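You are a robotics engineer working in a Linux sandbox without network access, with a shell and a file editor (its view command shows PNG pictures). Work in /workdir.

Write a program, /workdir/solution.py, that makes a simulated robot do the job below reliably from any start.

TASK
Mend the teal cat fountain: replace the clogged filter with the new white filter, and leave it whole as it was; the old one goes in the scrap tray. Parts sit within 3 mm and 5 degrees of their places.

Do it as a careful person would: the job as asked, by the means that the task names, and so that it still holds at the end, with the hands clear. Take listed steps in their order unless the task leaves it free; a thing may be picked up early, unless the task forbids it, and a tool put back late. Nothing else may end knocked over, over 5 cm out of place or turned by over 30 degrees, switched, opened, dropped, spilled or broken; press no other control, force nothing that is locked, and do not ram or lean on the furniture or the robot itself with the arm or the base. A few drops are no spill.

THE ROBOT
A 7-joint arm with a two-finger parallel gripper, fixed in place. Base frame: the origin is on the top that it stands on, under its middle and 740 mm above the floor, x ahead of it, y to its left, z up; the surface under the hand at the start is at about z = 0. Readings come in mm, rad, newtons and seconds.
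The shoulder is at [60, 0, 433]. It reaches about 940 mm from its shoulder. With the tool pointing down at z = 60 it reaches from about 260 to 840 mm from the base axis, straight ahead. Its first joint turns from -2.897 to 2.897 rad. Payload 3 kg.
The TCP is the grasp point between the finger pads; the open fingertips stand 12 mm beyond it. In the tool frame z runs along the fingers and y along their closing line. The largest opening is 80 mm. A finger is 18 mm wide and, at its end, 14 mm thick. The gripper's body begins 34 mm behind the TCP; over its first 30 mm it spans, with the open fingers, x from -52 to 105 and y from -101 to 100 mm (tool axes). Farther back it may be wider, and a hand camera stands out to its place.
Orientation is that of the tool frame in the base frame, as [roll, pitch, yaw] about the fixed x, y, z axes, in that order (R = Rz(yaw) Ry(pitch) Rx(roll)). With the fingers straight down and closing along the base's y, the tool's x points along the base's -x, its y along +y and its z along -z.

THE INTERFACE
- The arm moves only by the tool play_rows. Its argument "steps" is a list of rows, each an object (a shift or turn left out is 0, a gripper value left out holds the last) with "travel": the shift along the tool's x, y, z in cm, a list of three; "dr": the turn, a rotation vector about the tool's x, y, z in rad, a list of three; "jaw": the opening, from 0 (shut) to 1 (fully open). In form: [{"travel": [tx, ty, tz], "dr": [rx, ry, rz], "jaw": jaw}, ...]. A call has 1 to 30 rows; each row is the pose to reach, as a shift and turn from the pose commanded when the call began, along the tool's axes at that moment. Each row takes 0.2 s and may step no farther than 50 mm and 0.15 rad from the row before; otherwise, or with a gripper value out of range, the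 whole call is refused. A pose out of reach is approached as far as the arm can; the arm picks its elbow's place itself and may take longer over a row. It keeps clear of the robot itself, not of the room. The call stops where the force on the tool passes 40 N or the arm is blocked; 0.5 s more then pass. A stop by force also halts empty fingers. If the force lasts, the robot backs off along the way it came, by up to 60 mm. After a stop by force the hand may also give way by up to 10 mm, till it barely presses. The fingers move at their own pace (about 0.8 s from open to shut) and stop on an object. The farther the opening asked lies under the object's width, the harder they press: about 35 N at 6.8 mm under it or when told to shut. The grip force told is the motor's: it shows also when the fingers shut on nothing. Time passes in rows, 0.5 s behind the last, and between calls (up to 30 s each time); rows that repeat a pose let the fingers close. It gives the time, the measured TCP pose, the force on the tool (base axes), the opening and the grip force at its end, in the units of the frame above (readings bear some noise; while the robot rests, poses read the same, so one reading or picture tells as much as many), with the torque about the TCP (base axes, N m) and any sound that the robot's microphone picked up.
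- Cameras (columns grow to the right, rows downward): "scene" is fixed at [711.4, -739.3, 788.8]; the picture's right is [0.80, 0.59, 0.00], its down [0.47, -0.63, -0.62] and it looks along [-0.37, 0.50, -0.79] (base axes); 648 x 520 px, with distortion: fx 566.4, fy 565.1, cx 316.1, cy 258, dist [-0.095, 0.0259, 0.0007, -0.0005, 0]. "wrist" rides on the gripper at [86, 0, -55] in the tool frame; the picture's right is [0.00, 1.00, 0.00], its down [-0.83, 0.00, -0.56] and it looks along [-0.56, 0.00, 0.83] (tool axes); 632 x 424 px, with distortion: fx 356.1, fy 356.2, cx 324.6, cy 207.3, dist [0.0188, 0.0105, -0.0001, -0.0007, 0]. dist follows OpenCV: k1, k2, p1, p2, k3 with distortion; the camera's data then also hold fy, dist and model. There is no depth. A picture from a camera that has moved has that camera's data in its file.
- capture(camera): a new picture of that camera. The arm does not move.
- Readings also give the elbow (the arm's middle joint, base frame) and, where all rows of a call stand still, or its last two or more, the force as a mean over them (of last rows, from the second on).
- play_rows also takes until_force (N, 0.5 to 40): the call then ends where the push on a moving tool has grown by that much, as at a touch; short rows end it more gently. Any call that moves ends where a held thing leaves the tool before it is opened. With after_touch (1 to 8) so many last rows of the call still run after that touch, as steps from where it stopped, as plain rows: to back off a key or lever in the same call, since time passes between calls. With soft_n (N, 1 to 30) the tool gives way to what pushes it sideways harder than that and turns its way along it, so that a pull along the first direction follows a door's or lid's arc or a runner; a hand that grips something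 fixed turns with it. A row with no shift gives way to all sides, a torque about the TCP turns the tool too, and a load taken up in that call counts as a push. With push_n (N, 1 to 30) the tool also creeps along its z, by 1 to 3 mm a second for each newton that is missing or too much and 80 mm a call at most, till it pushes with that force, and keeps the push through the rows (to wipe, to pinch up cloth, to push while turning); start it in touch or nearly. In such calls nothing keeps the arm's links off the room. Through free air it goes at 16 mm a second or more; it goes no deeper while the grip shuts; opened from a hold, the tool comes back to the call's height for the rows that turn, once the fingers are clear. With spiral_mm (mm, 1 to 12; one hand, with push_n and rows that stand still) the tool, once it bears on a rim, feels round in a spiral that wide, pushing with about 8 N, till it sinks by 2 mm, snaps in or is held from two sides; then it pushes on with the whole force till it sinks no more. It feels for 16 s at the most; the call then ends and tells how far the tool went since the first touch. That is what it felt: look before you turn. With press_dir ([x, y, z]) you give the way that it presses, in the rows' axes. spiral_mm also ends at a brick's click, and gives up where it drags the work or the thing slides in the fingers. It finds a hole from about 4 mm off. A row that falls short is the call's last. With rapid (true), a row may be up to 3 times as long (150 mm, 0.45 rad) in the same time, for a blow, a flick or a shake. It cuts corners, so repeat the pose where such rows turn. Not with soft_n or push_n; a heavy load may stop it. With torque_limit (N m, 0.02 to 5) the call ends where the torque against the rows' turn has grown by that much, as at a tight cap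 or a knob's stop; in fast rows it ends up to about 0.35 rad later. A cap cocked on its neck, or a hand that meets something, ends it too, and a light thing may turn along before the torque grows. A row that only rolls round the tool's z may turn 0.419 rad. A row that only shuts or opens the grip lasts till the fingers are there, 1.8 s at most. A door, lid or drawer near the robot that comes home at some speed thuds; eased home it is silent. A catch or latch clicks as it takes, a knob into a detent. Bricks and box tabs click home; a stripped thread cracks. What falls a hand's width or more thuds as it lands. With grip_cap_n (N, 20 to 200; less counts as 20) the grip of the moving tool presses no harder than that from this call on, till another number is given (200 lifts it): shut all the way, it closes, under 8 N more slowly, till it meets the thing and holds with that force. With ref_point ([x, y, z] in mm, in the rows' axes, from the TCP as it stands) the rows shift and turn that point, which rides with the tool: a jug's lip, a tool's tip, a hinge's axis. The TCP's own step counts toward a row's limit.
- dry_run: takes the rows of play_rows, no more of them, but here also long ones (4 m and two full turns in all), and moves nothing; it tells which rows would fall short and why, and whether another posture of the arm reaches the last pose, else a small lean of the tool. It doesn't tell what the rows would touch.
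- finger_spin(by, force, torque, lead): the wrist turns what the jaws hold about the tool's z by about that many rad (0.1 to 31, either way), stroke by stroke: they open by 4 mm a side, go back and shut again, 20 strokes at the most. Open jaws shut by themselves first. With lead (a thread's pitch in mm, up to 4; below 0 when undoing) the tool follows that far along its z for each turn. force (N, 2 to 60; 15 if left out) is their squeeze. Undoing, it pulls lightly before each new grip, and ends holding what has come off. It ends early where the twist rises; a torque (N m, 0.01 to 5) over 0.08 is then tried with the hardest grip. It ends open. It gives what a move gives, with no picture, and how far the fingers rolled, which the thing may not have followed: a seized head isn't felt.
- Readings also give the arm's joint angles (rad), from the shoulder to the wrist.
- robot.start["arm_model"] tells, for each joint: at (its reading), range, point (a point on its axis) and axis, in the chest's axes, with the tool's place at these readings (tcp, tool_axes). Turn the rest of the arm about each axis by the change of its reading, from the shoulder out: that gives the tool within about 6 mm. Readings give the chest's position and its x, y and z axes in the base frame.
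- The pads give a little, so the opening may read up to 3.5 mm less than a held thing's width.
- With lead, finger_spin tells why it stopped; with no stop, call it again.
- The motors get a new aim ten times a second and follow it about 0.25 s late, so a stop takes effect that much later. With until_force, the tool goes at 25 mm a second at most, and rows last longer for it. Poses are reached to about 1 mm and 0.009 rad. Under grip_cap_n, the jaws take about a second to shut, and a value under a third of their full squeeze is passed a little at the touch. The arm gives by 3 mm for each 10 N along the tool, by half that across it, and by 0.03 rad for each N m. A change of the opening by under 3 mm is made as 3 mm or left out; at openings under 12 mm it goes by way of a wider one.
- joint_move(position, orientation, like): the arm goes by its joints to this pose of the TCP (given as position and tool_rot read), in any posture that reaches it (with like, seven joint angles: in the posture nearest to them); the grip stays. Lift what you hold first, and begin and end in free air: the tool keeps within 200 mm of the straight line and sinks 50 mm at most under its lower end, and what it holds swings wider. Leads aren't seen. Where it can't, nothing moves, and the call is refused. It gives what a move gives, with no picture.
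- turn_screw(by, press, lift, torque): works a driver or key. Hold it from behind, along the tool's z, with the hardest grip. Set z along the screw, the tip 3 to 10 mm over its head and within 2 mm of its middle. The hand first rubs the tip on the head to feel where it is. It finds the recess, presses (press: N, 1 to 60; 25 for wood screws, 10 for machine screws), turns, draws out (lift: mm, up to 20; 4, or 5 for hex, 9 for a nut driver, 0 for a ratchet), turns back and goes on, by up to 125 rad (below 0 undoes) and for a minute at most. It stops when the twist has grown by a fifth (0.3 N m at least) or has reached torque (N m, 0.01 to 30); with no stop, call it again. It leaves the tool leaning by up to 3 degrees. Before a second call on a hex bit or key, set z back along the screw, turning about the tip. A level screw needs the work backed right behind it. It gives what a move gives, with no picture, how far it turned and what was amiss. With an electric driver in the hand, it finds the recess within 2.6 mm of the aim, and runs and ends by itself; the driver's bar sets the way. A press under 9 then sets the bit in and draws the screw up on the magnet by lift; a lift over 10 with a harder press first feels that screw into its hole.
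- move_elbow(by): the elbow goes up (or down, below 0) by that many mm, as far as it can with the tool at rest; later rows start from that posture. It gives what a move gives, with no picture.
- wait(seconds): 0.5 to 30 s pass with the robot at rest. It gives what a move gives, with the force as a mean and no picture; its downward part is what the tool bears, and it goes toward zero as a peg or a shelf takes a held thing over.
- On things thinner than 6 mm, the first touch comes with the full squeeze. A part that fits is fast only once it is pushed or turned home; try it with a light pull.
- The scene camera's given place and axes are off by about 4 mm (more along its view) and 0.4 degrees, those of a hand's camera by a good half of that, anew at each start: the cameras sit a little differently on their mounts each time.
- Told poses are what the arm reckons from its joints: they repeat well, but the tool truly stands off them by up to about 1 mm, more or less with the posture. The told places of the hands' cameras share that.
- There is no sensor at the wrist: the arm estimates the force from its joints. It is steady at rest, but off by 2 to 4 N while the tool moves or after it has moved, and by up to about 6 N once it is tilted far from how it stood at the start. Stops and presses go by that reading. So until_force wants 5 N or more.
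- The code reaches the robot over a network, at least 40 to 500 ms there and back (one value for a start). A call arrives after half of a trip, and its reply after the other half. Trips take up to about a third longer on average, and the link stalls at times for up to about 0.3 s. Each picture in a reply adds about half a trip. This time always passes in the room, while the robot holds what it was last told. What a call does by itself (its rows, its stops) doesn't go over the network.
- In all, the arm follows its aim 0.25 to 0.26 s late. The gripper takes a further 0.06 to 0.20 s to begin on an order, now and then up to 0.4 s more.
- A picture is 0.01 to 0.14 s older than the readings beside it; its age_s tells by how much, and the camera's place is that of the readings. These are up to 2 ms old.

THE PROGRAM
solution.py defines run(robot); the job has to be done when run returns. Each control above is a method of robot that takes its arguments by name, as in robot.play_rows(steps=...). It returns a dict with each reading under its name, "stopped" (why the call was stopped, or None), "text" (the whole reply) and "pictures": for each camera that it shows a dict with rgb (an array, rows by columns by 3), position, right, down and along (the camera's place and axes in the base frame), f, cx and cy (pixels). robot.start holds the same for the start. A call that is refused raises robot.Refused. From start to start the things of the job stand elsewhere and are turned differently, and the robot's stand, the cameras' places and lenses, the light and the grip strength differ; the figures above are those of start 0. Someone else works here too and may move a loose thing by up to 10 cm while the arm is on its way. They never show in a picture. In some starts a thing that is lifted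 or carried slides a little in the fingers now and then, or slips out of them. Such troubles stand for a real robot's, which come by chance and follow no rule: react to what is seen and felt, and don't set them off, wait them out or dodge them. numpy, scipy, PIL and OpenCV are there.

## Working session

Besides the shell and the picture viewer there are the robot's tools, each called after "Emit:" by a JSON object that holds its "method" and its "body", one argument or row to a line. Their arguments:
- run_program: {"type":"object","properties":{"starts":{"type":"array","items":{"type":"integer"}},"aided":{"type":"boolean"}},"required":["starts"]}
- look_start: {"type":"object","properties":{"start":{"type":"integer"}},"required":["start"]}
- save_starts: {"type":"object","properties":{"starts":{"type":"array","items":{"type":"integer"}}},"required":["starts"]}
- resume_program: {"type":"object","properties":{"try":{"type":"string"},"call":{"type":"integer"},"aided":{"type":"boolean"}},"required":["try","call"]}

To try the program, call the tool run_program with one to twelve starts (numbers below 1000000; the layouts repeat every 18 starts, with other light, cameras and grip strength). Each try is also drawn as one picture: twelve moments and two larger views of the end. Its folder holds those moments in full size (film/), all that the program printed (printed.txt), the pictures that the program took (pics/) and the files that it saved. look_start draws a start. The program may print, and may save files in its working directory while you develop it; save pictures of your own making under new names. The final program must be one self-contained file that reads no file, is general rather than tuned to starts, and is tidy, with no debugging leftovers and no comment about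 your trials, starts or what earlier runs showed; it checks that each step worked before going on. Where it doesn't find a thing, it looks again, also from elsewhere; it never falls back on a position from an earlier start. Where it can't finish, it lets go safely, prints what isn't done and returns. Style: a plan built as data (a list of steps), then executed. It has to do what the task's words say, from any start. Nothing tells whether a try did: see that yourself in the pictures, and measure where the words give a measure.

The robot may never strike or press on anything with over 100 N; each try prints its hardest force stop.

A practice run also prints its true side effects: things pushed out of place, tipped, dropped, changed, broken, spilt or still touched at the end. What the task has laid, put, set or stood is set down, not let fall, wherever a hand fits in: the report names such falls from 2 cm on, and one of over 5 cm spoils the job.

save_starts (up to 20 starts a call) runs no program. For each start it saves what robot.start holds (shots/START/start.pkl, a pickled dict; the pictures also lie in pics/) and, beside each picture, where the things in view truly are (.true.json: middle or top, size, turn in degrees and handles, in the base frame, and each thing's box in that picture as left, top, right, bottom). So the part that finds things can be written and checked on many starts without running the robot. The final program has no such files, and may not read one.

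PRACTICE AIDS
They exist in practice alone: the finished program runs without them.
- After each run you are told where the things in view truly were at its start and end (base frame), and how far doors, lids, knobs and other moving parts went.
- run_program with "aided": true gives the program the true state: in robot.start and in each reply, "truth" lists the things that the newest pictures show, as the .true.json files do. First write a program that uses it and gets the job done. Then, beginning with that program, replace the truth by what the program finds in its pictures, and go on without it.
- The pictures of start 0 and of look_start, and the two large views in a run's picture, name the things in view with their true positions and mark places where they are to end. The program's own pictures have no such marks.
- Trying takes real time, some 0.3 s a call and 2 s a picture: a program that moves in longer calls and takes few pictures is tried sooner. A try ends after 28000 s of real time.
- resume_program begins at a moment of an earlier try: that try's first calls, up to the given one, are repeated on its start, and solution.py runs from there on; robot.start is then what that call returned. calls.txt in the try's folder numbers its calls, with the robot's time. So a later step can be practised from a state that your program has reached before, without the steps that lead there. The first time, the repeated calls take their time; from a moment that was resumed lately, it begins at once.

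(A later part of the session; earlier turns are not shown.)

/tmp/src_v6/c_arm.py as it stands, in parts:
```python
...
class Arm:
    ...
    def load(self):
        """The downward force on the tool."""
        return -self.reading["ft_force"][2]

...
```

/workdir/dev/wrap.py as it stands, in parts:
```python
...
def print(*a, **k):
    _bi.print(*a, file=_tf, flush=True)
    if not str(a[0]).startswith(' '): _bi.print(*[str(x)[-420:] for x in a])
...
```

Emit:
{"method": "run_program", "body": {
  "starts": [103,107,113,120,121,122,123,124,125,127,128,129],
  "aided": true
}}

```text
start 103: the program ran to its end; ended at 410 s after 182 calls; force stops 0; side effects: none; picture: runs/057_start103/film.png
truly, at the start (base frame, mm): cat fountain basin middle [293.0, 363.0, 32.0], turned 18.0 degrees; white filter middle [487.0, 453.0, 16.0], turned -154.0 degrees; drinking dish middle [293.0, 363.0, 85.0], turned 18.0 degrees; pump cover middle [293.0, 363.0, 27.0], turned 18.0 degrees; fountain spout middle [293.0, 363.0, 109.0], turned 18.0 degrees; scrap top [393.0, 659.0, 4.0], turned 69.0 degrees; leaflet middle [49.0, 531.0, 133.0], turned 31.0 degrees
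truly, at the end (base frame, mm): cat fountain basin middle [293.0, 363.0, 32.0], turned 18.0 degrees; drinking dish middle [293.0, 363.0, 85.0], turned 48.0 degrees; pump cover middle [293.0, 363.0, 27.0], turned 18.0 degrees; fountain spout middle [293.0, 363.0, 109.0], turned 29.0 degrees; clogged filter middle [391.0, 659.0, 20.0], turned -27.0 degrees; scrap top [393.0, 659.0, 4.0], turned 69.0 degrees; leaflet middle [49.0, 531.0, 133.0], turned 31.0 degrees; scrap tray middle [393.0, 659.0, 11.0], turned 69.0 degrees
DROP dish [407.4 180.7  70.7] fountain [293.2 363.3   0. ]
While trying to take off the dish: the dish slipped out of the fingers.
DROP riser pipe [604.5 400.3  94.4] fountain [293.4 363.    0. ]
While trying to take off the riser pipe: the riser pipe slipped out of the fingers.
The fountain is whole with the white filter in it; the clogged one is in the scrap tray.

start 107: the program ran to its end; ended at 378 s after 180 calls; force stops 0; side effects: none; picture: runs/057_start107/film.png
truly, at the start (base frame, mm): cat fountain basin middle [325.0, 451.0, 32.0], turned 47.0 degrees; white filter middle [525.0, 439.0, 16.0], turned 26.0 degrees; drinking dish middle [325.0, 451.0, 85.0], turned 47.0 degrees; pump cover middle [325.0, 451.0, 27.0], turned 47.0 degrees; fountain spout middle [325.0, 451.0, 109.0], turned 47.0 degrees; scrap top [361.0, 701.0, 4.0], turned 12.0 degrees
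truly, at the end (base frame, mm): cat fountain basin middle [325.0, 451.0, 32.0], turned 47.0 degrees; drinking dish middle [325.0, 451.0, 85.0], turned 47.0 degrees; pump cover middle [325.0, 451.0, 27.0], turned 46.0 degrees; fountain spout middle [325.0, 451.0, 109.0], turned 47.0 degrees; clogged filter middle [356.0, 690.0, 20.0], turned 122.0 degrees; scrap top [361.0, 701.0, 4.0], turned 12.0 degrees; leaflet middle [62.0, 555.0, 133.0], turned 50.0 degrees; scrap tray middle [361.0, 701.0, 11.0], turned 12.0 degrees
DROP spout [377.7 304.6 133.7] fountain [325.  451.2   0. ]
While trying to take off the spout: the spout slipped out of the fingers.
DROP dish [510.6 319.9 133.2] fountain [324.8 450.7   0. ]
While trying to fit the dish: the dish slipped out of the fingers.
The fountain is whole with the white filter in it; the clogged one is in the scrap tray.

start 113: the program ran to its end; ended at 433 s after 174 calls; force stops 0; side effects: none; picture: runs/057_start113/film.png
truly, at the start (base frame, mm): cat fountain basin middle [423.0, 129.0, 32.0], turned -3.0 degrees; white filter middle [631.0, 78.0, 16.0], turned -102.0 degrees; drinking dish middle [423.0, 129.0, 85.0], turned -3.0 degrees; pump cover middle [423.0, 129.0, 27.0], turned -3.0 degrees; fountain spout middle [423.0, 129.0, 109.0], turned -3.0 degrees; scrap top [776.0, 119.0, 4.0], turned 26.0 degrees; leaflet middle [426.0, 373.0, 133.0], turned 2.0 degrees; scrap tray middle [776.0, 119.0, 11.0], turned 26.0 degrees
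truly, at the end (base frame, mm): cat fountain basin middle [423.0, 129.0, 32.0], turned -3.0 degrees; drinking dish middle [422.0, 129.0, 85.0], turned -4.0 degrees; pump cover middle [423.0, 129.0, 27.0], turned -2.0 degrees; fountain spout middle [423.0, 129.0, 109.0], turned -4.0 degrees; clogged filter middle [775.0, 118.0, 20.0], turned 51.0 degrees; scrap top [776.0, 119.0, 4.0], turned 26.0 degrees; leaflet middle [426.0, 373.0, 133.0], turned 2.0 degrees; scrap tray middle [776.0, 119.0, 11.0], turned 26.0 degrees
While trying to take off the riser pipe: the riser pipe slipped out of the fingers.
DROP pump cover [ 551.9 -203.8   66.5] fountain [422.5 128.4   0. ]
While trying to fit the pump cover: the pump cover slipped out of the fingers.
The fountain is whole with the white filter in it; the clogged one is in the scrap tray.

start 120: the program ran to its end; ended at 423 s after 164 calls; force stops 0; side effects: none; picture: runs/057_start120/film.png
truly, at the start (base frame, mm): cat fountain basin middle [453.0, 86.0, 32.0], turned -36.0 degrees; white filter middle [492.0, 301.0, 16.0], turned -92.0 degrees; drinking dish middle [453.0, 86.0, 85.0], turned -36.0 degrees; pump cover middle [453.0, 86.0, 27.0], turned -36.0 degrees; fountain spout middle [453.0, 86.0, 109.0], turned -36.0 degrees; scrap top [727.0, 230.0, 4.0], turned 52.0 degrees; scrap tray middle [727.0, 230.0, 11.0], turned 52.0 degrees; leaflet middle [451.0, 476.0, 133.0], turned 1.0 degrees
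truly, at the end (base frame, mm): cat fountain basin middle [453.0, 85.0, 32.0], turned -36.0 degrees; drinking dish middle [453.0, 86.0, 85.0], turned -39.0 degrees; pump cover middle [453.0, 85.0, 27.0], turned -36.0 degrees; fountain spout middle [453.0, 85.0, 109.0], turned -36.0 degrees; clogged filter middle [725.0, 230.0, 20.0], turned -56.0 degrees; scrap top [727.0, 230.0, 4.0], turned 52.0 degrees; scrap tray middle [727.0, 230.0, 11.0], turned 52.0 degrees; leaflet middle [451.0, 476.0, 133.0], turned 1.0 degrees
DROP ['take off the riser pipe', 120] [376.3 177.2  96. ] fountain [452.9  85.5   0. ]
While trying to take off the riser pipe: the riser pipe slipped out of the fingers.
The fountain is whole with the white filter in it; the clogged one is in the scrap tray.

start 121: the program ran to its end; ended at 708 s after 253 calls; force stops 0; side effects: none; picture: runs/057_start121/film.png
truly, at the start (base frame, mm): cat fountain basin middle [293.0, 363.0, 32.0], turned 18.0 degrees; white filter middle [487.0, 453.0, 16.0], turned -154.0 degrees; drinking dish middle [293.0, 363.0, 85.0], turned 18.0 degrees; pump cover middle [293.0, 363.0, 27.0], turned 18.0 degrees; fountain spout middle [293.0, 363.0, 109.0], turned 18.0 degrees; scrap top [393.0, 659.0, 4.0], turned 69.0 degrees; leaflet middle [49.0, 531.0, 133.0], turned 31.0 degrees
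truly, at the end (base frame, mm): cat fountain basin middle [293.0, 363.0, 32.0], turned 18.0 degrees; white filter middle [487.0, 453.0, 16.0], turned -154.0 degrees; drinking dish middle [529.0, 325.0, 10.0], turned 33.0 degrees; pump cover middle [528.0, 564.0, 20.0], turned 18.0 degrees; riser pipe middle [385.0, 108.0, 31.0], turned 33.0 degrees; fountain spout middle [457.0, 204.0, 12.0], turned 19.0 degrees; clogged filter middle [409.0, 492.0, 16.0], turned -4.0 degrees; scrap top [393.0, 659.0, 4.0], turned 69.0 degrees; scrap tray middle [393.0, 659.0, 11.0], turned 69.0 degrees; leaflet middle [49.0, 531.0, 133.0], turned 31.0 degrees
DROP ['take off the riser pipe', 135] [338.3 236.3  94.2] fountain [292.3 363.1   0. ]
While trying to take off the riser pipe: the riser pipe slipped out of the fingers.
While trying to put the clogged filter in the scrap tray: the tray does not stay put.
While trying to put the clogged filter in the scrap tray: the tray does not stay put.
While trying to put the clogged filter in the scrap tray: the tray does not stay put.
While trying to put the clogged filter in the scrap tray: the clogged filter slipped out of the fingers.
While trying to put the clogged filter in the scrap tray: the tray does not stay put.
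While trying to put the clogged filter in the scrap tray: the tray does not stay put.
While trying to put the clogged filter in the scrap tray: the tray does not stay put.
Not done: put the clogged filter in the scrap tray; fit the white filter; fit the pump cover; fit the riser pipe; fit the dish; fit the spout; take the hand clear.

start 122: the program ran to its end; ended at 362 s after 176 calls; force stops 0; side effects: none; picture: runs/057_start122/film.png
truly, at the start (base frame, mm): cat fountain basin middle [279.0, 434.0, 32.0], turned 77.0 degrees; white filter middle [509.0, 537.0, 16.0], turned 29.0 degrees; drinking dish middle [279.0, 434.0, 85.0], turned 77.0 degrees; pump cover middle [279.0, 434.0, 27.0], turned 77.0 degrees; fountain spout middle [279.0, 434.0, 109.0], turned 77.0 degrees; scrap top [445.0, 678.0, 4.0], turned 78.0 degrees
truly, at the end (base frame, mm): cat fountain basin middle [279.0, 434.0, 32.0], turned 77.0 degrees; drinking dish middle [279.0, 435.0, 85.0], turned 76.0 degrees; pump cover middle [279.0, 434.0, 27.0], turned 77.0 degrees; fountain spout middle [279.0, 434.0, 109.0], turned 77.0 degrees; clogged filter middle [438.0, 666.0, 20.0], turned 47.0 degrees; scrap top [445.0, 678.0, 4.0], turned 78.0 degrees; leaflet middle [57.0, 660.0, 133.0], turned 49.0 degrees; scrap tray middle [445.0, 678.0, 11.0], turned 78.0 degrees
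DROP ['take off the spout', 112] [377.6 380.6 135.3] fountain [279.4 434.7   0. ]
While trying to take off the spout: the spout slipped out of the fingers.
The fountain is whole with the white filter in it; the clogged one is in the scrap tray.

start 123: the program ran to its end; ended at 432 s after 190 calls; force stops 0; side effects: none; picture: runs/057_start123/film.png
truly, at the start (base frame, mm): cat fountain basin middle [225.0, 571.0, 32.0], turned -38.0 degrees; white filter middle [67.0, 377.0, 16.0], turned 143.0 degrees; drinking dish middle [225.0, 570.0, 85.0], turned -38.0 degrees; pump cover middle [225.0, 571.0, 27.0], turned -38.0 degrees; fountain spout middle [225.0, 571.0, 109.0], turned -38.0 degrees; scrap top [298.0, 191.0, 4.0], turned 176.0 degrees; scrap tray middle [298.0, 191.0, 11.0], turned 176.0 degrees; paperweight middle [530.0, -30.0, 31.0], turned -78.0 degrees; leaflet middle [482.0, 516.0, 133.0], turned -92.0 degrees
truly, at the end (base frame, mm): cat fountain basin middle [225.0, 570.0, 32.0], turned -38.0 degrees; drinking dish middle [225.0, 571.0, 85.0], turned -38.0 degrees; pump cover middle [225.0, 570.0, 27.0], turned -38.0 degrees; fountain spout middle [225.0, 570.0, 109.0], turned -40.0 degrees; clogged filter middle [298.0, 191.0, 20.0], turned -53.0 degrees; scrap top [298.0, 191.0, 4.0], turned 176.0 degrees; leaflet middle [482.0, 516.0, 133.0], turned -92.0 degrees; scrap tray middle [298.0, 191.0, 11.0], turned 176.0 degrees
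DROP ['take off the spout', 125] [233.1 445.4 135.1] fountain [224.1 569.8   0. ]
While trying to take off the spout: the spout slipped out of the fingers.
The fountain is whole with the white filter in it; the clogged one is in the scrap tray.

start 124: the program ran to its end; ended at 413 s after 181 calls; force stops 0; side effects: none; picture: runs/057_start124/film.png
truly, at the start (base frame, mm): cat fountain basin middle [259.0, 450.0, 32.0], turned 48.0 degrees; white filter middle [454.0, 497.0, 16.0], turned -125.0 degrees; drinking dish middle [259.0, 450.0, 85.0], turned 48.0 degrees; pump cover middle [259.0, 450.0, 27.0], turned 48.0 degrees; fountain spout middle [259.0, 450.0, 109.0], turned 48.0 degrees; scrap top [486.0, 667.0, 4.0], turned -168.0 degrees; leaflet middle [137.0, 664.0, 133.0], turned 46.0 degrees; soap dish middle [-247.0, 290.0, 12.0], turned 33.0 degrees
truly, at the end (base frame, mm): cat fountain basin middle [259.0, 450.0, 32.0], turned 48.0 degrees; drinking dish middle [260.0, 449.0, 85.0], turned 47.0 degrees; pump cover middle [259.0, 450.0, 27.0], turned 47.0 degrees; fountain spout middle [259.0, 450.0, 109.0], turned 47.0 degrees; clogged filter middle [478.0, 650.0, 20.0], turned 47.0 degrees; scrap top [486.0, 667.0, 4.0], turned -168.0 degrees; leaflet middle [137.0, 664.0, 133.0], turned 46.0 degrees; scrap tray middle [486.0, 667.0, 11.0], turned -168.0 degrees
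DROP ['fit the riser pipe', 122] [380.7 438.1  87.5] fountain [259.4 449.6   0. ]
While trying to fit the riser pipe: the riser pipe slipped out of the fingers.
The fountain is whole with the white filter in it; the clogged one is in the scrap tray.

start 125: the program ran to its end; ended at 531 s after 181 calls; force stops 0; side effects: none; picture: runs/057_start125/film.png
truly, at the start (base frame, mm): cat fountain basin middle [325.0, 451.0, 32.0], turned 47.0 degrees; white filter middle [525.0, 439.0, 16.0], turned 26.0 degrees; drinking dish middle [325.0, 451.0, 85.0], turned 47.0 degrees; pump cover middle [325.0, 451.0, 27.0], turned 47.0 degrees; fountain spout middle [325.0, 451.0, 109.0], turned 47.0 degrees; scrap top [361.0, 701.0, 4.0], turned 12.0 degrees; leaflet middle [62.0, 555.0, 133.0], turned 50.0 degrees
truly, at the end (base frame, mm): cat fountain basin middle [325.0, 451.0, 32.0], turned 47.0 degrees; drinking dish middle [384.0, 227.0, 10.0], turned 50.0 degrees; pump cover middle [325.0, 451.0, 27.0], turned 47.0 degrees; riser pipe middle [325.0, 451.0, 78.0], turned 46.0 degrees; fountain spout middle [355.0, 340.0, 12.0], turned 48.0 degrees; clogged filter middle [358.0, 689.0, 20.0], turned 134.0 degrees; scrap top [361.0, 701.0, 4.0], turned 12.0 degrees; leaflet middle [62.0, 555.0, 133.0], turned 50.0 degrees; scrap tray middle [361.0, 701.0, 11.0], turned 12.0 degrees
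DROP ['fit the spout', 115] [355.1 340.3 133.8] fountain [325.1 451.2   0. ]
While trying to fit the spout: the spout slipped out of the fingers.
DETOUR ('spout', 'dish')
While trying to take out the spout: the hand cannot get at the spout.
While trying to take out the spout: the hand cannot get at the spout.
While trying to take out the spout: the hand cannot get at the spout.
While trying to take out the spout: the hand cannot get at the spout.
While trying to take out the spout: the hand cannot get at the spout.
While trying to take out the spout: the hand cannot get at the spout.
While trying to take out the spout: the hand cannot get at the spout.
Not done: take out the spout; fit the dish; fit the spout; take the hand clear.

start 127: the program ran to its end; ended at 423 s after 168 calls; force stops 0; side effects: none; picture: runs/057_start127/film.png
truly, at the start (base frame, mm): cat fountain basin middle [319.0, 564.0, 32.0], turned 38.0 degrees; white filter middle [563.0, 569.0, 16.0], turned 119.0 degrees; drinking dish middle [319.0, 564.0, 85.0], turned 38.0 degrees; pump cover middle [319.0, 564.0, 27.0], turned 38.0 degrees; fountain spout middle [319.0, 564.0, 109.0], turned 38.0 degrees; scrap top [434.0, 712.0, 4.0], turned 40.0 degrees; leaflet middle [76.0, 626.0, 133.0], turned 45.0 degrees; scrap tray middle [434.0, 712.0, 11.0], turned 40.0 degrees
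truly, at the end (base frame, mm): cat fountain basin middle [319.0, 564.0, 32.0], turned 38.0 degrees; drinking dish middle [319.0, 563.0, 85.0], turned 37.0 degrees; pump cover middle [319.0, 564.0, 27.0], turned 39.0 degrees; fountain spout middle [319.0, 564.0, 109.0], turned 38.0 degrees; clogged filter middle [422.0, 693.0, 20.0], turned 23.0 degrees; scrap top [434.0, 712.0, 4.0], turned 40.0 degrees; leaflet middle [76.0, 626.0, 133.0], turned 45.0 degrees; scrap tray middle [434.0, 712.0, 11.0], turned 40.0 degrees
DROP ['take off the pump cover', 130] [224.6 472.4  94.9] fountain [318.7 563.2   0. ]
While trying to take off the pump cover: the pump cover slipped out of the fingers.
The fountain is whole with the white filter in it; the clogged one is in the scrap tray.

start 128: the program ran to its end; ended at 1022 s after 326 calls; force stops 0; side effects: none; picture: runs/057_start128/film.png
truly, at the start (base frame, mm): cat fountain basin middle [274.0, 327.0, 32.0], turned 65.0 degrees; white filter middle [426.0, 481.0, 16.0], turned -31.0 degrees; drinking dish middle [275.0, 327.0, 85.0], turned 65.0 degrees; pump cover middle [274.0, 327.0, 27.0], turned 65.0 degrees; fountain spout middle [274.0, 327.0, 109.0], turned 65.0 degrees; scrap top [331.0, 603.0, 4.0], turned 111.0 degrees; leaflet middle [130.0, 705.0, 133.0], turned 50.0 degrees; scrap tray middle [331.0, 603.0, 11.0], turned 111.0 degrees
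truly, at the end (base frame, mm): cat fountain basin middle [274.0, 327.0, 32.0], turned 65.0 degrees; drinking dish middle [275.0, 326.0, 85.0], turned 65.0 degrees; pump cover middle [274.0, 327.0, 27.0], turned 60.0 degrees; fountain spout middle [274.0, 327.0, 109.0], turned 65.0 degrees; clogged filter middle [330.0, 601.0, 20.0], turned 58.0 degrees; scrap top [331.0, 603.0, 4.0], turned 111.0 degrees; scrap tray middle [331.0, 603.0, 11.0], turned 111.0 degrees; leaflet middle [130.0, 705.0, 133.0], turned 50.0 degrees
While trying to put the clogged filter in the scrap tray: the clogged filter slipped out of the fingers.
DROP ['fit the white filter', 125] [361.6 416.9  87.7] fountain [274.6 327.5   0. ]
While trying to fit the white filter: the white filter slipped out of the fingers.
While trying to fit the pump cover: the pump cover slipped out of the fingers.
While trying to fit the pump cover: the arm did not get there (out of reach).
While trying to fit the riser pipe: the riser pipe slipped out of the fingers.
While trying to fit the riser pipe: the arm did not get there (stopped in row 2: the arm was blocked (hand on something outside); the commanded pose is now the measured one).
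While trying to fit the riser pipe: the arm did not get there (stopped in row 3: the arm was blocked (hand on something outside); the commanded pose is now the measured one).
While trying to fit the riser pipe: the arm did not get there (stopped in row 3: the arm was blocked (hand on something outside); the commanded pose is now the measured one).
The fountain is whole with the white filter in it; the clogged one is in the scrap tray.

start 129: the program ran to its end; ended at 34 s after 26 calls; force stops 0; side effects: none; picture: runs/057_start129/film.png
truly, at the start (base frame, mm): cat fountain basin middle [143.0, 520.0, 32.0], turned -81.0 degrees; white filter middle [163.0, 297.0, 16.0], turned 177.0 degrees; drinking dish middle [143.0, 520.0, 85.0], turned -81.0 degrees; pump cover middle [143.0, 520.0, 27.0], turned -81.0 degrees; fountain spout middle [143.0, 520.0, 109.0], turned -81.0 degrees; scrap top [361.0, 256.0, 4.0], turned -60.0 degrees
truly, at the end (base frame, mm): cat fountain basin middle [143.0, 520.0, 32.0], turned -81.0 degrees; white filter middle [163.0, 297.0, 16.0], turned 177.0 degrees; drinking dish middle [143.0, 520.0, 85.0], turned -81.0 degrees; pump cover middle [143.0, 520.0, 27.0], turned -81.0 degrees; fountain spout middle [143.0, 520.0, 109.0], turned -81.0 degrees; scrap top [361.0, 256.0, 4.0], turned -60.0 degrees
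While trying to calibrate the hand camera: the arm did not get there (out of reach).
While trying to calibrate the hand camera: the arm did not get there (out of reach).
While trying to calibrate the hand camera: the arm did not get there (out of reach).
While trying to calibrate the hand camera: the arm did not get there (out of reach).
While trying to calibrate the hand camera: the arm did not get there (out of reach).
While trying to calibrate the hand camera: the arm did not get there (out of reach).
While trying to calibrate the hand camera: the arm did not get there (out of reach).
Not done: calibrate the hand camera; find the tray and the white filter; take off the spout; take off the dish; take off the riser pipe; take off the pump cover; put the clogged filter in the scrap tray; fit the white filter; fit the pump cover; fit the riser pipe; fit the dish; fit the spout; take the hand clear.
```

```bash
cd /workdir && head -c 3500 runs/057_start129/trace.txt; echo; echo ======; grep -n -E "find_tray|find_leaflet|STEP|While" runs/057_start121/trace.txt | head -40
```

```text
 STEP find the fountain
    find_leaflet [384.  593.    4.5] 0.8s
  #1 t2  n2  p [-83.7, 325.3, 319.9] rot [3.14, 0.0, 3.14] q [ 0.9 -0.9  1.2  2.7  0.9  1.1  1.3] F [-0.2 -1.2 -0.8] w 79.9  
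  #2 t7  n22  p [-83.4, 325.2, 340.0] rot [3.14, -0.0, -1.25] q [ 0.9 -0.9  1.1  2.7  0.9  1.2 -0.6] F [ 1.2  1.  -2.3] w 79.9  
  #3 t9  n4  p [-83.6, 325.7, 339.9] rot [3.14, -0.0, -1.16] q [ 0.9 -0.9  1.1  2.7  0.9  1.2 -0.7] F [ 1.2  0.6 -2.2] w 79.9  
    search n1 r20 basin[] 0.0s
    search n1 r750 basin [137.1 521.7  -0.1] tilt 0.0 head 0 col 0.68 [0.65, 0.21, 0.13] 1.4s
 STEP calibrate the hand camera
  #4 t14  n21  p [-51.5, 379.3, 340.1] rot [3.14, -0.0, -1.01] q [ 0.4 -1.4  1.3  2.6  1.2  1.6 -1.2] F [ 0.4 -0.9 -1.3] w 79.9  {'out of reach, approached as far as the arm can': "row 5 (row 5: the arm would meet the robot's body; short by 28.0 mm and 0.07 rad)"}
While trying to calibrate the hand camera: the arm did not get there (out of reach).
  #5 t15  n5  p [-51.6, 379.1, 339.8] rot [-3.14, 0.0, -1.28] q [ 0.4 -1.4  1.3  2.6  1.2  1.6 -0.9] F [ 0.5 -0.1 -1.5] w 79.9  
  #6 t17  n18  p [-51.0, 381.0, 339.8] rot [-3.14, 0.0, -1.28] q [ 0.4 -1.4  1.3  2.6  1.2  1.6 -0.9] F [ 0.7 -0.6 -1.8] w 79.9  {'out of reach, approached as far as the arm can': "row 1 (row 1: the arm would meet the robot's body; short by 5.0 mm and 0.017 rad)"}
While trying to calibrate the hand camera: the arm did not get there (out of reach).
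  #7 t18  n2  p [-51.0, 380.9, 339.8] rot [-3.14, 0.0, -1.28] q [ 0.4 -1.5  1.3  2.6  1.3  1.7 -0.9] F [ 0.9 -0.4 -1.9] w 79.9  
  #8 t19  n18  p [-51.0, 380.9, 339.8] rot [-3.14, 0.0, -1.28] q [ 0.4 -1.5  1.3  2.6  1.3  1.7 -0.9] F [ 0.8 -0.6 -1.8] w 79.9  {'out of reach, approached as far as the arm can': "row 1 (row 1: the arm would meet the robot's body; short by 6.0 mm and 0.017 rad)"}
While trying to calibrate the hand camera: the arm did not get there (out of reach).
  #9 t21  n2  p [-51.2, 380.2, 340.5] rot [3.14, -0.0, -1.29] q [ 0.4 -1.5  1.3  2.5  1.3  1.7 -0.9] F [ 1.1  0.  -2. ] w 79.9  
  #10 t22  n18  p [-51.1, 380.1, 340.4] rot [3.14, -0.0, -1.29] q [ 0.4 -1.5  1.3  2.5  1.3  1.7 -0.9] F [ 1.6  0.1 -1.8] w 79.9  {'out of reach, approached as far as the arm can': "row 1 (row 1: the arm would meet the robot's body; short by 6.0 mm and 0.017 rad)"}
While trying to calibrate the hand camera: the arm did not get there (out of reach).
  #11 t24  n2  p [-51.0, 380.0, 340.4] rot [3.14, -0.0, -1.29] q [ 0.4 -1.5  1.3  2.5  1.3  1.7 -0.9] F [ 1.   0.2 -1.9] w 79.9  
  #12 t25  n18  p [-51.1, 380.0, 340.4] rot [3.14, -0.0, -1.29] q [ 0.4 -1.5  1.3  2.5  1.3  1.7 -0.9] F [ 1.2  0.1 -1.9] w 79.9  {'out of reach, approached as far as the arm can': "row 1 (row 1: the arm would meet the robot's body; short by 6.0 mm and 0.017 rad)"}
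While trying to calibrate the hand camera: the arm did not get there (out of reach).
  #13 t26  n2  p [-50.9, 379.8, 340.3] rot [-3.14, 0.01, -1.29] q [ 0.4 -1.5  1.3  2.6  1.3  1.6 -0.9] F [ 1.5  0.3 -2. ] w 79.9  
  #14 t28  n18  p [-50.0, 380.8, 340.2] rot [-3.14, 0.01, -1.29] q [ 0.4 -1.4  1.3  2.6  1.3  1.6 -0.9] F [ 1.4  0.1 -1.8] w 79.9  {'out of reach, approached as far as the arm can': "row 1 (row 1: the arm would meet the robot's body; short by 5.0 mm and 0.017 rad)"}
While trying to calibrate the hand camera: the arm did not get there (out of reach).
  #15 t29  n2  p [-50.3, 380.8, 340.2] rot [3.14, 0.0, -1.29] q [ 0.4 -1.5  1.3  2.6  1.3  1.7 -0.9] F [ 1.5 -0.3 -1.7] w 79.9  
  #16 t31  n1
======
1: STEP find the fountain
2:    find_leaflet [113.  439.    0.6] 0.7s
6: STEP calibrate the hand camera
35: STEP find the tray and the white filter
37:    find_tray [398.2 651.8   1.2] 0.4s
39: STEP take off the spout
60: STEP take off the dish
81: STEP take off the riser pipe
98:While trying to take off the riser pipe: the riser pipe slipped out of the fingers.
170: STEP take off the pump cover
191: STEP put the clogged filter in the scrap tray
205:    find_tray None 0.1s
209:    find_tray [390.2 658.8   1.2] 0.1s
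214:    find_tray None 0.1s
217:    find_tray [391.2 659.8   1.2] 0.1s
221:    find_tray None 0.1s
224:    find_tray None 0.1s
227:    find_tray [389.2 657.8   1.2] 0.1s
231:    find_tray None 0.1s
235:    find_tray [390.2 658.8   1.2] 0.1s
236:While trying to put the clogged filter in the scrap tray: the tray does not stay put.
241:    find_tray None 0.1s
244:    find_tray [391.2 659.8   1.2] 0.1s
248:    find_tray None 0.1s
251:    find_tray None 0.1s
254:    find_tray [389.2 657.8   1.2] 0.1s
258:    find_tray None 0.1s
262:    find_tray [390.2 658.8   1.2] 0.1s
267:    find_tray None 0.1s
270:    find_tray [391.2 659.8   1.2] 0.1s
271:While trying to put the clogged filter in the scrap tray: the tray does not stay put.
275:    find_tray None 0.1s
278:    find_tray None 0.1s
281:    find_tray [389.2 657.8   1.2] 0.1s
285:    find_tray None 0.1s
289:    find_tray [390.2 658.8   1.2] 0.1s
294:    find_tray None 0.1s
297:    find_tray [391.2 659.8   1.2] 0.1s
301:    find_tray None 0.1s
304:    find_tray None 0.1s
```

View /workdir/runs/057_start129/film.png

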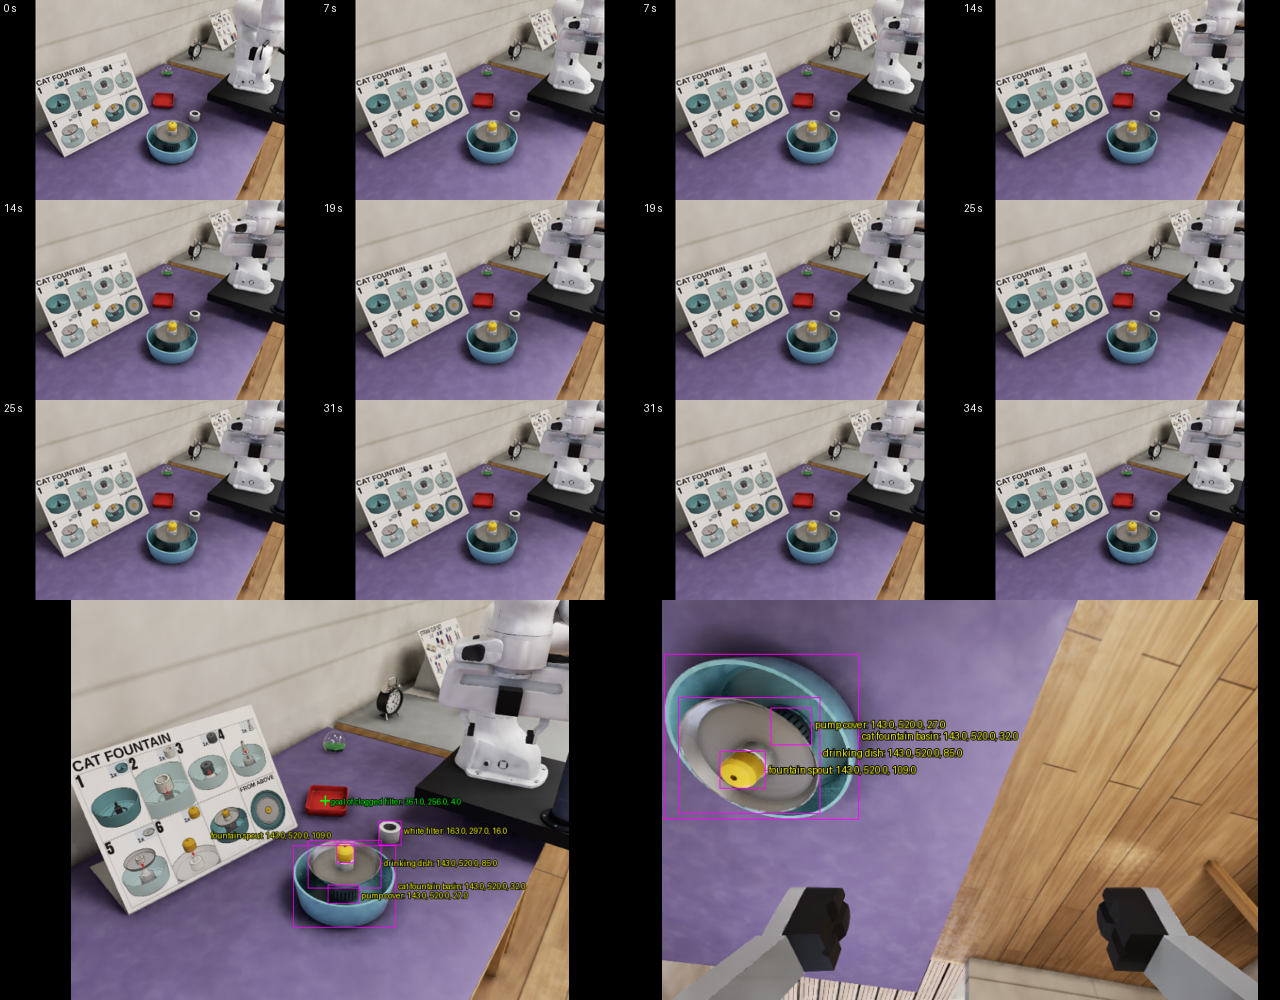

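```bash
cd /workdir && cat runs/057_start129/calls.txt | head -12 | cut -c1-400; for d in $(ls -d runs/*_start3 runs/*_start21 runs/*_start39 runs/*_start93 runs/*_start111 2>/dev/null); do echo == $d; grep -E "^  #[1-6] " $d/trace.txt | cut -c1-230; done
```

```text
1 2.0 s play_rows
2 7.3 s play_rows
3 8.9 s play_rows
4 13.5 s play_rows
5 15.3 s play_rows
6 16.8 s play_rows
7 18.0 s play_rows
8 19.4 s play_rows
9 20.8 s play_rows
10 22.3 s play_rows
11 23.5 s play_rows
12 24.9 s play_rows
== runs/014_start3
== runs/022_start3
  #1 t2  n2  p [230.4, 427.0, 320.1] rot [3.14, 0.0, 3.14] q [ 1.1 -0.1  0.1  2.5  0.   0.7  1.2] F [ 2.4 -1.5 -1.3] w 80.0  
  #2 t8  n13  p [127.4, 525.7, 184.9] rot [3.14, 0.0, -2.9] q [ 1.3  0.4  0.2  2.3 -0.1  0.5  1.3] F [ 1.9 -0.9  0.8] w 80.0  
  #3 pic wrist
  #4 t12  n15  p [127.6, 525.7, 184.5] rot [-3.14, 0.0, -1.7] q [ 1.1  0.4  0.4  2.3 -0.3  0.5  0.2] F [ 2.  -1.4  0.7] w 80.0  
  #5 pic wrist
  #6 t16  n15  p [127.2, 526.0, 185.1] rot [-3.14, -0.0, -0.49] q [ 0.8  0.5  0.6  2.3 -0.5  0.5 -0.8] F [2.3 0.3 0.7] w 80.0  
== runs/023_start21
  #1 t2  n2  p [266.9, 402.6, 332.0] rot [3.14, 0.0, 3.14] q [ 1.1 -0.1  0.   2.5  0.   0.8  1.1] F [ 0.  -0.1  0. ] w 80.0  
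  #2 t7  n15  p [140.0, 515.2, 184.6] rot [3.14, 0.0, -2.93] q [ 1.2  0.4  0.2  2.3 -0.1  0.5  1.3] F [-0.4 -0.9  3.2] w 80.0  
  #3 pic wrist
  #4 t11  n15  p [140.5, 515.4, 185.1] rot [-3.14, 0.0, -1.72] q [ 1.   0.4  0.4  2.3 -0.3  0.5  0.2] F [-1.   0.4  0.1] w 80.0  
  #5 pic wrist
  #6 t15  n15  p [140.8, 515.6, 184.9] rot [3.14, 0.0, -0.53] q [ 0.8  0.5  0.6  2.3 -0.5  0.5 -0.8] F [-1.  -1.7  1. ] w 80.0  
== runs/031_start21
  #1 t2  n2  p [266.9, 402.6, 332.0] rot [3.14, 0.0, 3.14] q [ 1.1 -0.1  0.   2.5  0.   0.8  1.1] F [ 0.  -0.1  0.1] w 80.0  
  #2 t7  n15  p [140.4, 515.3, 184.2] rot [-3.14, 0.0, -2.93] q [ 1.2  0.4  0.2  2.3 -0.1  0.5  1.3] F [-1.1 -0.4  1.8] w 80.0  
  #3 pic wrist
  #4 t11  n15  p [140.0, 515.0, 185.3] rot [-3.14, 0.0, -1.73] q [ 1.   0.4  0.4  2.3 -0.3  0.5  0.2] F [-0.8  0.3 -0.1] w 80.0  
  #5 pic wrist
  #6 t15  n15  p [141.0, 515.2, 184.7] rot [-3.14, 0.0, -0.53] q [ 0.8  0.4  0.6  2.3 -0.5  0.5 -0.8] F [-1.1 -2.7  0.7] w 80.0  
== runs/032_start21
  #1 t2  n2  p [266.9, 402.6, 332.0] rot [3.14, 0.0, 3.14] q [ 1.1 -0.1  0.   2.5  0.   0.8  1.1] F [-0.1 -0.1  0. ] w 80.0  
  #2 t7  n15  p [140.6, 515.5, 184.5] rot [3.14, 0.0, -2.93] q [ 1.2  0.4  0.2  2.3 -0.1  0.5  1.3] F [-1.2 -0.7  1.8] w 80.0  
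  #3 pic wrist
  #4 t11  n15  p [140.3, 515.5, 184.7] rot [-3.14, 0.0, -1.73] q [ 1.   0.4  0.4  2.3 -0.3  0.5  0.2] F [-1.3 -0.4  0.5] w 80.0  
  #5 pic wrist
  #6 t15  n15  p [140.3, 515.3, 184.9] rot [-3.14, -0.0, -0.53] q [ 0.8  0.4  0.6  2.3 -0.5  0.5 -0.8] F [-0.6 -3.   0.5] w 80.0  
== runs/032_start39
  #1 t2  n2  p [314.3, 311.9, 320.3] rot [-3.14, 0.0, -3.14] q [ 0.8 -0.3  0.   2.7  0.   0.7  0.9] F [-0.1  1.6 -0.6] w 80.1  
  #2 t8  n18  p [147.7, 510.8, 185.0] rot [3.14, -0.0, -2.94] q [ 1.1  0.4  0.3  2.3 -0.2  0.5  1.3] F [-0.7  2.8 -0.5] w 80.1  
  #3 pic wrist
  #4 t12  n15  p [147.3, 510.7, 184.9] rot [3.14, -0.0, -1.74] q [ 0.9  0.4  0.5  2.3 -0.4  0.5  0.3] F [0.1 1.7 1.3] w 80.1  
  #5 pic wrist
  #6 t15  n15  p [147.1, 510.9, 185.0] rot [3.14, -0.0, -0.55] q [ 0.7  0.5  0.7  2.3 -0.6  0.5 -0.8] F [ 0.4  2.3 -0.8] w 80.1  
== runs/033_start3
  #1 t2  n2  p [230.4, 427.0, 320.1] rot [3.14, 0.0, 3.14] q [ 1.1 -0.1  0.1  2.5  0.   0.7  1.2] F [ 1.1 -1.9 -1.1] w 80.0  
  #2 t7  n13  p [127.2, 525.5, 184.7] rot [3.14, 0.0, -2.9] q [ 1.3  0.4  0.2  2.3 -0.1  0.5  1.3] F [ 0.8 -1.3  1. ] w 80.0  
  #3 pic wrist
  #4 t11  n15  p [127.2, 525.6, 185.2] rot [-3.14, 0.0, -1.7] q [ 1.   0.4  0.4  2.3 -0.3  0.5  0.2] F [ 3.3 -0.8  1.9] w 80.0  
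  #5 pic wrist
  #6 t15  n15  p [127.2, 525.7, 185.6] rot [3.14, -0.0, -0.5] q [ 0.8  0.5  0.6  2.3 -0.5  0.5 -0.8] F [ 0.1 -1.4  1.2] w 80.0  
== runs/034_start3
  #1 t2  n2  p [230.4, 426.9, 319.9] rot [3.14, 0.0, 3.14] q [ 1.1 -0.1  0.1  2.5  0.   0.7  1.2] F [ 0.7 -0.5  0. ] w 80.0  
  #2 t7  n13  p [127.3, 525.5, 185.1] rot [3.14, 0.0, -2.9] q [ 1.3  0.4  0.2  2.3 -0.1  0.5  1.3] F [ 3.1 -0.8  1. ] w 80.0  
  #3 pic wrist
  #4 t11  n15  p [127.4, 526.0, 184.9] rot [-3.14, 0.0, -1.7] q [ 1.1  0.4  0.4  2.3 -0.3  0.5  0.2] F [ 2.3 -0.7  0.7] w 80.0  
  #5 pic wrist
  #6 t15  n15  p [126.9, 525.7, 185.2] rot [3.14, -0.0, -0.5] q [ 0.8  0.5  0.6  2.3 -0.5  0.5 -0.8] F [ 1.8 -1.7  0.3] w 80.0  
== runs/054_start93
  #1 t2  n2  p [327.2, 358.0, 325.3] rot [-3.14, 0.0, 3.14] q [ 0.9 -0.1  0.   2.5  0.   0.7  0.9] F [0. 0. 0.] w 79.9  
  #2 t8  n18  p [134.1, 523.0, 184.7] rot [-3.14, 0.0, -2.91] q [ 1.2  0.4  0.2  2.3 -0.2  0.5  1.3] F [0.  0.6 1. ] w 79.9  
  #3 pic wrist
  #4 t13  n15  p [134.5, 522.5, 184.5] rot [-3.14, -0.0, -1.71] q [ 1.   0.4  0.4  2.3 -0.4  0.5  0.3] F [0.4 0.8 0.2] w 79.9  
  #5 pic wrist
  #6 t17  n15  p [134.2, 522.9, 185.2] rot [-3.14, 0.0, -0.51] q [ 0.7  0.5  0.7  2.3 -0.6  0.6 -0.8] F [0.  1.5 0.5] w 79.9  
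== runs/056_start111
  #1 t2  n3  p [170.9, 478.6, 320.3] rot [-3.14, 0.0, -3.14] q [ 1.3 -0.   0.   2.4  0.   0.8  1.3] F [3.3 2.3 1. ] w 80.0  
  #2 t6  n10  p [148.1, 518.1, 184.8] rot [3.14, -0.0, -2.94] q [ 1.3  0.4  0.1  2.3 -0.   0.5  1.2] F [1.5 2.8 0.8] w 80.0  
  #3 pic wrist
  #4 t10  n15  p [148.0, 518.3, 184.9] rot [3.14, -0.0, -1.74] q [ 1.1  0.4  0.3  2.3 -0.2  0.5  0.2] F [0.9 3.3 0.6] w 80.0  
  #5 pic wrist
  #6 t15  n15  p [148.3, 518.3, 185.0] rot [3.14, -0.0, -0.55] q [ 0.9  0.4  0.5  2.3 -0.4  0.5 -0.9] F [ 0.3 -0.4 -0.8] w 80.0  grep: runs/014_start3/trace.txt: No such file or directory
```

```bash
cd /workdir && sed -n 191,222p runs/057_start121/trace.txt | cut -c1-220; ls runs/057_start121/pics | head -60 | tr '\n' ' '
```

```text
 STEP put the clogged filter in the scrap tray
    plan_grip clogged filter [292.5 363.4   7. ] tilt 0.0 head 0 {'height': 30.0, 'back': 0.0, 'slant': 0.0, 'roll': 0.0, 'yaw': 0.97, 'lean': 0.0} 0.1s
  #87 t324  n17  p [292.1, 363.4, 87.2] rot [3.14, 0.0, -2.17] q [ 1.2  0.5 -0.1  2.5  0.5  0.1 -0.4] F [ 0.6 -0.1  0.4] w 70.8  
  #88 pic wrist
    search n1 r20 basin [292.2 363.3   0. ] tilt 0.0 head 68 col 0.69 [0.62, 0.61, 0.61] 0.3s
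    search n1 r6 clogged filter [292.  362.9   7.5] tilt 0.6 head 88 col 0.67 [0.67, 0.66, 0.62] 0.0s
  #89 t327  n11 {'until_force': 6} p [291.9, 363.6, 37.3] rot [-3.14, -0.0, -2.17] q [ 1.1  0.7 -0.   2.4  0.6  0.  -0.4] F [ 1.6 -0.3 -0.7] w 70.8  
  #90 t328  n2  p [291.9, 363.6, 37.4] rot [-3.14, -0.0, -2.17] q [ 1.1  0.7 -0.   2.4  0.6  0.  -0.4] F [ 1.7 -0.2 -0.7] w 48.7  
  #91 t330  n2  p [291.9, 363.6, 37.3] rot [-3.14, -0.0, -2.17] q [ 1.1  0.7 -0.   2.4  0.6  0.  -0.4] F [ 1.8  0.2 -0.8] w 46.1  
  #92 t333  n12  p [291.7, 363.5, 40.2] rot [-3.14, -0.0, -2.17] q [ 1.1  0.7 -0.   2.4  0.6  0.  -0.4] F [ 0.9 -0.7 -1.5] w 46.1  
  #93 t335  n5  p [292.0, 363.3, 45.0] rot [-3.14, -0.0, -2.17] q [ 1.2  0.7 -0.   2.5  0.6  0.  -0.4] F [ 0.1  0.1 -2.2] w 45.8  
  #94 t339  n20  p [399.1, 651.4, 90.4] rot [3.14, 0.0, -2.95] q [ 1.4  1.1 -0.4  1.3  0.5  0.8  0.7] F [-1.4  1.6 -1. ] w 45.8  
  #95 pic wrist
    measure_held HELD clogged filter [ 1.1  0.4 29.8] lean 0.3 agree 0.50 0.4s
    find_tray None 0.1s
  #96 t345  n22  p [399.4, 626.1, 230.3] rot [-3.14, 0.0, -1.55] q [ 1.3  0.7 -0.2  1.5  0.2  0.9 -0.6] F [ 1.5 -0.6 -1.2] w 45.8  
  #97 t348  n11  p [399.9, 611.6, 230.1] rot [-3.14, 0.0, -0.78] q [ 1.2  0.7 -0.1  1.6  0.1  0.9 -1.4] F [-0.4  0.1  0.2] w 45.5  
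  #98 pic wrist
    find_tray [390.2 658.8   1.2] 0.1s
  #99 t354  n22  p [394.9, 656.1, 230.5] rot [3.13, -0.09, -2.81] q [ 1.4  0.9 -0.4  1.3  0.4  1.1  0.5] F [ 3.5  0.8 -1.4] w 45.5  
  #100 t356  n11  p [394.4, 658.9, 91.9] rot [3.14, -0.09, -2.95] q [ 1.3  1.2 -0.4  1.1  0.5  1.   0.7] F [ 1.1 -0.1 -0.5] w 45.5  
  #101 pic wrist
    measure_held HELD clogged filter [ 0.7  0.4 29.6] lean 0.0 agree 0.56 0.4s
    find_tray None 0.1s
  #102 t361  n18  p [398.2, 612.0, 230.6] rot [3.14, -0.0, -2.08] q [ 1.4  0.7 -0.4  1.6  0.3  0.9 -0.2] F [1.1 1.4 0.2] w 45.5  
  #103 pic wrist
    find_tray [391.2 659.8   1.2] 0.1s
  #104 t366  n18  p [395.1, 660.3, 91.9] rot [3.14, -0.1, -2.95] q [ 1.3  1.2 -0.4  1.1  0.5  1.   0.6] F [0.2 2.3 0. ] w 45.5  
  #105 pic wrist
    measure_held HELD clogged filter [ 0.8  0.3 30. ] lean 0.1 agree 0.57 0.4s
    find_tray None 0.1s
  #106 t370  n13  p [399.0, 612.3, 230.3] rot [3.14, -0.0, 2.91] q [ 1.5  0.8 -0.6  1.6  0.5  0.9  1. ] F [-0.9 -1.  -1. ] w 45.2  
000_scene.json 000_scene.png 000_wrist.json 000_wrist.png 005_wrist.json 005_wrist.png 008_wrist.json 008_wrist.png 010_wrist.json 010_wrist.png 011_scene.json 011_scene.png 014_wrist.json 014_wrist.png 023_wrist.json 023_wrist.png 028_wrist.json 028_wrist.png 031_wrist.json 031_wrist.png 040_wrist.json 040_wrist.png 045_wrist.json 045_wrist.png 048_wrist.json 048_wrist.png 062_wrist.json 062_wrist.png 065_wrist.json 065_wrist.png 069_wrist.json 069_wrist.png 074_wrist.json 074_wrist.png 078_wrist.json 078_wrist.png 081_wrist.json 081_wrist.png 088_wrist.json 088_wrist.png 093_wrist.json 093_wrist.png 095_wrist.json 095_wrist.png 103_wrist.json 103_wrist.png 107_wrist.json 107_wrist.png 110_wrist.json 110_wrist.png 117_wrist.json 117_wrist.png 121_wrist.json 121_wrist.png 124_wrist.json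 124_wrist.png 126_wrist.json 126_wrist.png 129_wrist.json 129_wrist.png 
```

View /workdir/runs/057_start121/pics/095_wrist.png

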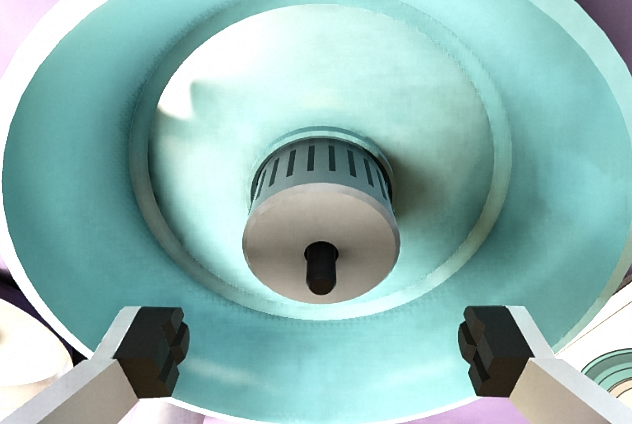

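```bash
cd /workdir && ls shots | sort -n | tr '\n' ' '; cat dev/common.py; ls dev; python - <<'EOF'
import pickle,glob,numpy as np
np.set_printoptions(precision=1,suppress=True,linewidth=200)
seen={}
for f in sorted(glob.glob('shots/*/start.pkl')):
    s=pickle.load(open(f,'rb')); seen[int(f.split('/')[1])]=s
for f in sorted(glob.glob('runs/*/log.pkl')):
    n=int(f.split('start')[-1].split('/')[0])
    try:
        l=pickle.load(open(f,'rb'))
        if l[0][2]['time']==0: seen.setdefault(n,l[0][2])
    except Exception as e: pass
print(len(seen))
for n,s in sorted(seen.items()):
    q=np.array(s['joint angles'])
    if abs(q[2])>0.4 or abs(q[4])>0.4 or abs(q[0])>2: print(n,n%18,np.array(s['position']),q,s['elbow'])
EOF
```

```text
0 1 2 3 4 5 6 7 8 9 10 11 12 13 14 15 16 17 18 19 20 21 22 23 24 25 26 27 28 29 30 31 32 33 34 35 37 38 39 40 41 42 43 44 45 46 47 49 50 51 52 53 55 57 61 79 import sys, glob, pickle, json, time, os
src=''.join(open(f).read() for f in sorted(glob.glob('/workdir/src/*.py')))
exec(compile(src,'sol','exec'))
np.set_printoptions(precision=2,suppress=True,linewidth=200)
def things(s):
    o={}
    for k in (s%18,s%18+18):
        for c in ('scene','wrist'):
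            for t in json.load(open(f'/workdir/shots/{k}/pics/000_{c}.true.json'))['things']: o[t['name']]=t
    return o
def draw(v,bodies,scale=1,crop=None,text=''):
    im=cv2.resize(v.rgb[:,:,::-1],None,fx=scale,fy=scale,interpolation=cv2.INTER_CUBIC if scale>=1 else cv2.INTER_AREA)
    for b in bodies:
        p,n=b.edges(v,[o for o in bodies if o is not b]); uv=v.project(p)
        for u in (uv[v.shows(uv)]+.5)*scale-.5: cv2.circle(im,(int(round(u[0]*16)),int(round(u[1]*16))),int(max(8,16*scale/3)),(0,0,255),-1,cv2.LINE_AA,4)
    if crop: im=im[int(crop[1]*scale):int(crop[3]*scale),int(crop[0]*scale):int(crop[2]*scale)].copy()
    cv2.putText(im,text,(4,14),0,0.45,(0,255,255),1)
    return im
def tile(ims,cols,out='/workdir/pics/a.png'):
    h=max(i.shape[0] for i in ims); w=max(i.shape[1] for i in ims); rows=(len(ims)+cols-1)//cols
    W=np.zeros((rows*h,cols*w,3),np.uint8)
    for k,i in enumerate(ims): W[k//cols*h:k//cols*h+i.shape[0],k%cols*w:k%cols*w+i.shape[1]]=i
    cv2.imwrite(out,W)

def pic(run, n):
    f=glob.glob(f'/workdir/runs/{run}/pics/{n:03d}_*.png')[0]
    d=json.load(open(f[:-4]+'.json')); d['rgb']=cv2.imread(f)[:,:,::-1]; return d
def tool_pose(d):
    cam=np.array([d['right'],d['down'],d['along']]).T
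    C=np.array([[0,1,0],[-0.8270,0,-0.5622],[-0.5622,0,0.8270]]).T
    R=Rotation.from_matrix(cam@C.T).as_matrix()
    return Pose(np.array(d['position'])-R@[86,0,-55],R)
def wview(run,n,width=80,mount=np.zeros(6)):
    d=pic(run,n); v=View(d,mount); v.pose=tool_pose(d)
    for box in finger_boxes(width): v.cover(corners(box,v.pose))
    return v

import re
def runlog(run):
    """[(call number, View with .pose/.width/.truth, trace lines that follow)] of a run's wrist pictures, and its mount"""
    log=pickle.load(open(f'/workdir/runs/{run}/log.pkl','rb'))
    T=open(f'/workdir/runs/{run}/trace.txt').read().split('\n')
    cal=[re.match(r'\s+calibrate (\S+) \[([^\]]*)\] \[([^\]]*)\]',l) for l in T]; cal=max((c for c in cal if c),key=lambda c:float(c.group(1)))
    mount=np.r_[[float(x) for x in cal.group(2).split()],np.radians([float(x)/10 for x in cal.group(3).split()])]
    files=sorted(f for f in glob.glob(f'/workdir/runs/{run}/pics/*.png'))[2:]
    caps=[i for i,c in enumerate(log) if c[0]=='capture']
    out=[]
    for i,f in zip(caps,files):
        k=next(n for n,l in enumerate(T) if l.startswith('  #%d pic'%i)); lines=[]
        for l in T[k+1:]:
            if l.startswith('  #'): break
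            lines.append(l)
        r=next(c[2] for c in log[i::-1] if 'position' in c[2])
        out.append(dict(n=i,file=f,lines=lines,reading=r,truth=log[i][2].get('truth'),cam=log[i][1]['camera'],mount=mount))
    return out
def view_of(e):
    d=json.load(open(e['file'][:-4]+'.json')); d['rgb']=cv2.imread(e['file'])[:,:,::-1]
    v=View(d,e['mount']*(e['cam']=='wrist')); r=e['reading']
    v.pose=Pose(np.array(r['position']),Rotation.from_euler('xyz',r['tool_rot']).as_matrix())
    for box in finger_boxes(r['width']): v.cover(corners(box,v.pose))
    return v
def nums(s): return np.array([float(x) for x in re.search(r'\[([^\]]*)\]',s).group(1).split()])
ba.pkl
ba.py
common.py
cov.py
cov2.py
ds8.py
e1.py
e10.py
e11.py
e2.py
e3.py
e4.py
e5.py
e6.py
e7.py
e8.py
e9.py
jumps.py
keys.py
last.py
lay.py
lib0.py
m1.py
m2.py
mont.py
prof.py
slips.py
sp1.py
sp2.py
sumr.py
t1.py
t2.py
t3.py
t4.py
t5.py
t6.py
v0.py
vis.py
wrap.py
x1.py
x2.py
x3.py
x4.py
x5.py
x6.py
x7.py
x8.py
yaws.py
89
10 10 [  3.8 558.5 257.4] [ 2.1  0.3 -0.5  2.2  0.2  0.7  1.5] [0.2, 163.9, 709.1]
25 7 [-251.9  499.6  350.5] [ 0.2 -0.9  1.6  1.9  1.   1.3  1.5] [-208.0, 27.0, 618.0]
27 9 [ 484.8 -127.9  353. ] [ 0.4 -0.3 -0.7  2.5 -0.2  0.8 -0.1] [62.9, -53.1, 755.1]
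31 13 [-54.6 406.8 320.2] [ 1.1 -0.3  0.8  2.6  0.3  0.8  1.6] [-8.2, -0.1, 752.1]
46 10 [-45.3 457.1 337.7] [ 1.1 -0.1  0.7  2.5  0.1  0.8  1.7] [21.0, 41.9, 753.9]
49 13 [ -3.6 459.3 340.1] [ 0.9 -0.2  0.8  2.5  0.2  0.8  1.6] [16.0, 38.1, 753.9]
50 14 [ 46.3 373.7 290.5] [ 1.1 -0.3  0.6  2.8  0.3  0.6  1.4] [5.1, -9.0, 755.0]
51 15 [-165.2  456.4  259.2] [ 2.2  0.2 -0.2  2.4  0.1  0.6  2. ] [-8.0, 112.8, 732.0]
104 14 [-11.3 551.2 343.8] [ 2.   0.1 -0.3  2.1  0.1  0.9  1.7] [32.1, 118.9, 735.9]
115 7 [-36.  503.4 303.5] [ 2.   0.1 -0.3  2.3  0.   0.7  1.7] [32.9, 104.1, 742.0]
129 3 [-83.7 325.5 299.4] [ 0.9 -0.9  1.2  2.8  1.   1.1  1.3] [-146.1, -120.1, 655.9]
```

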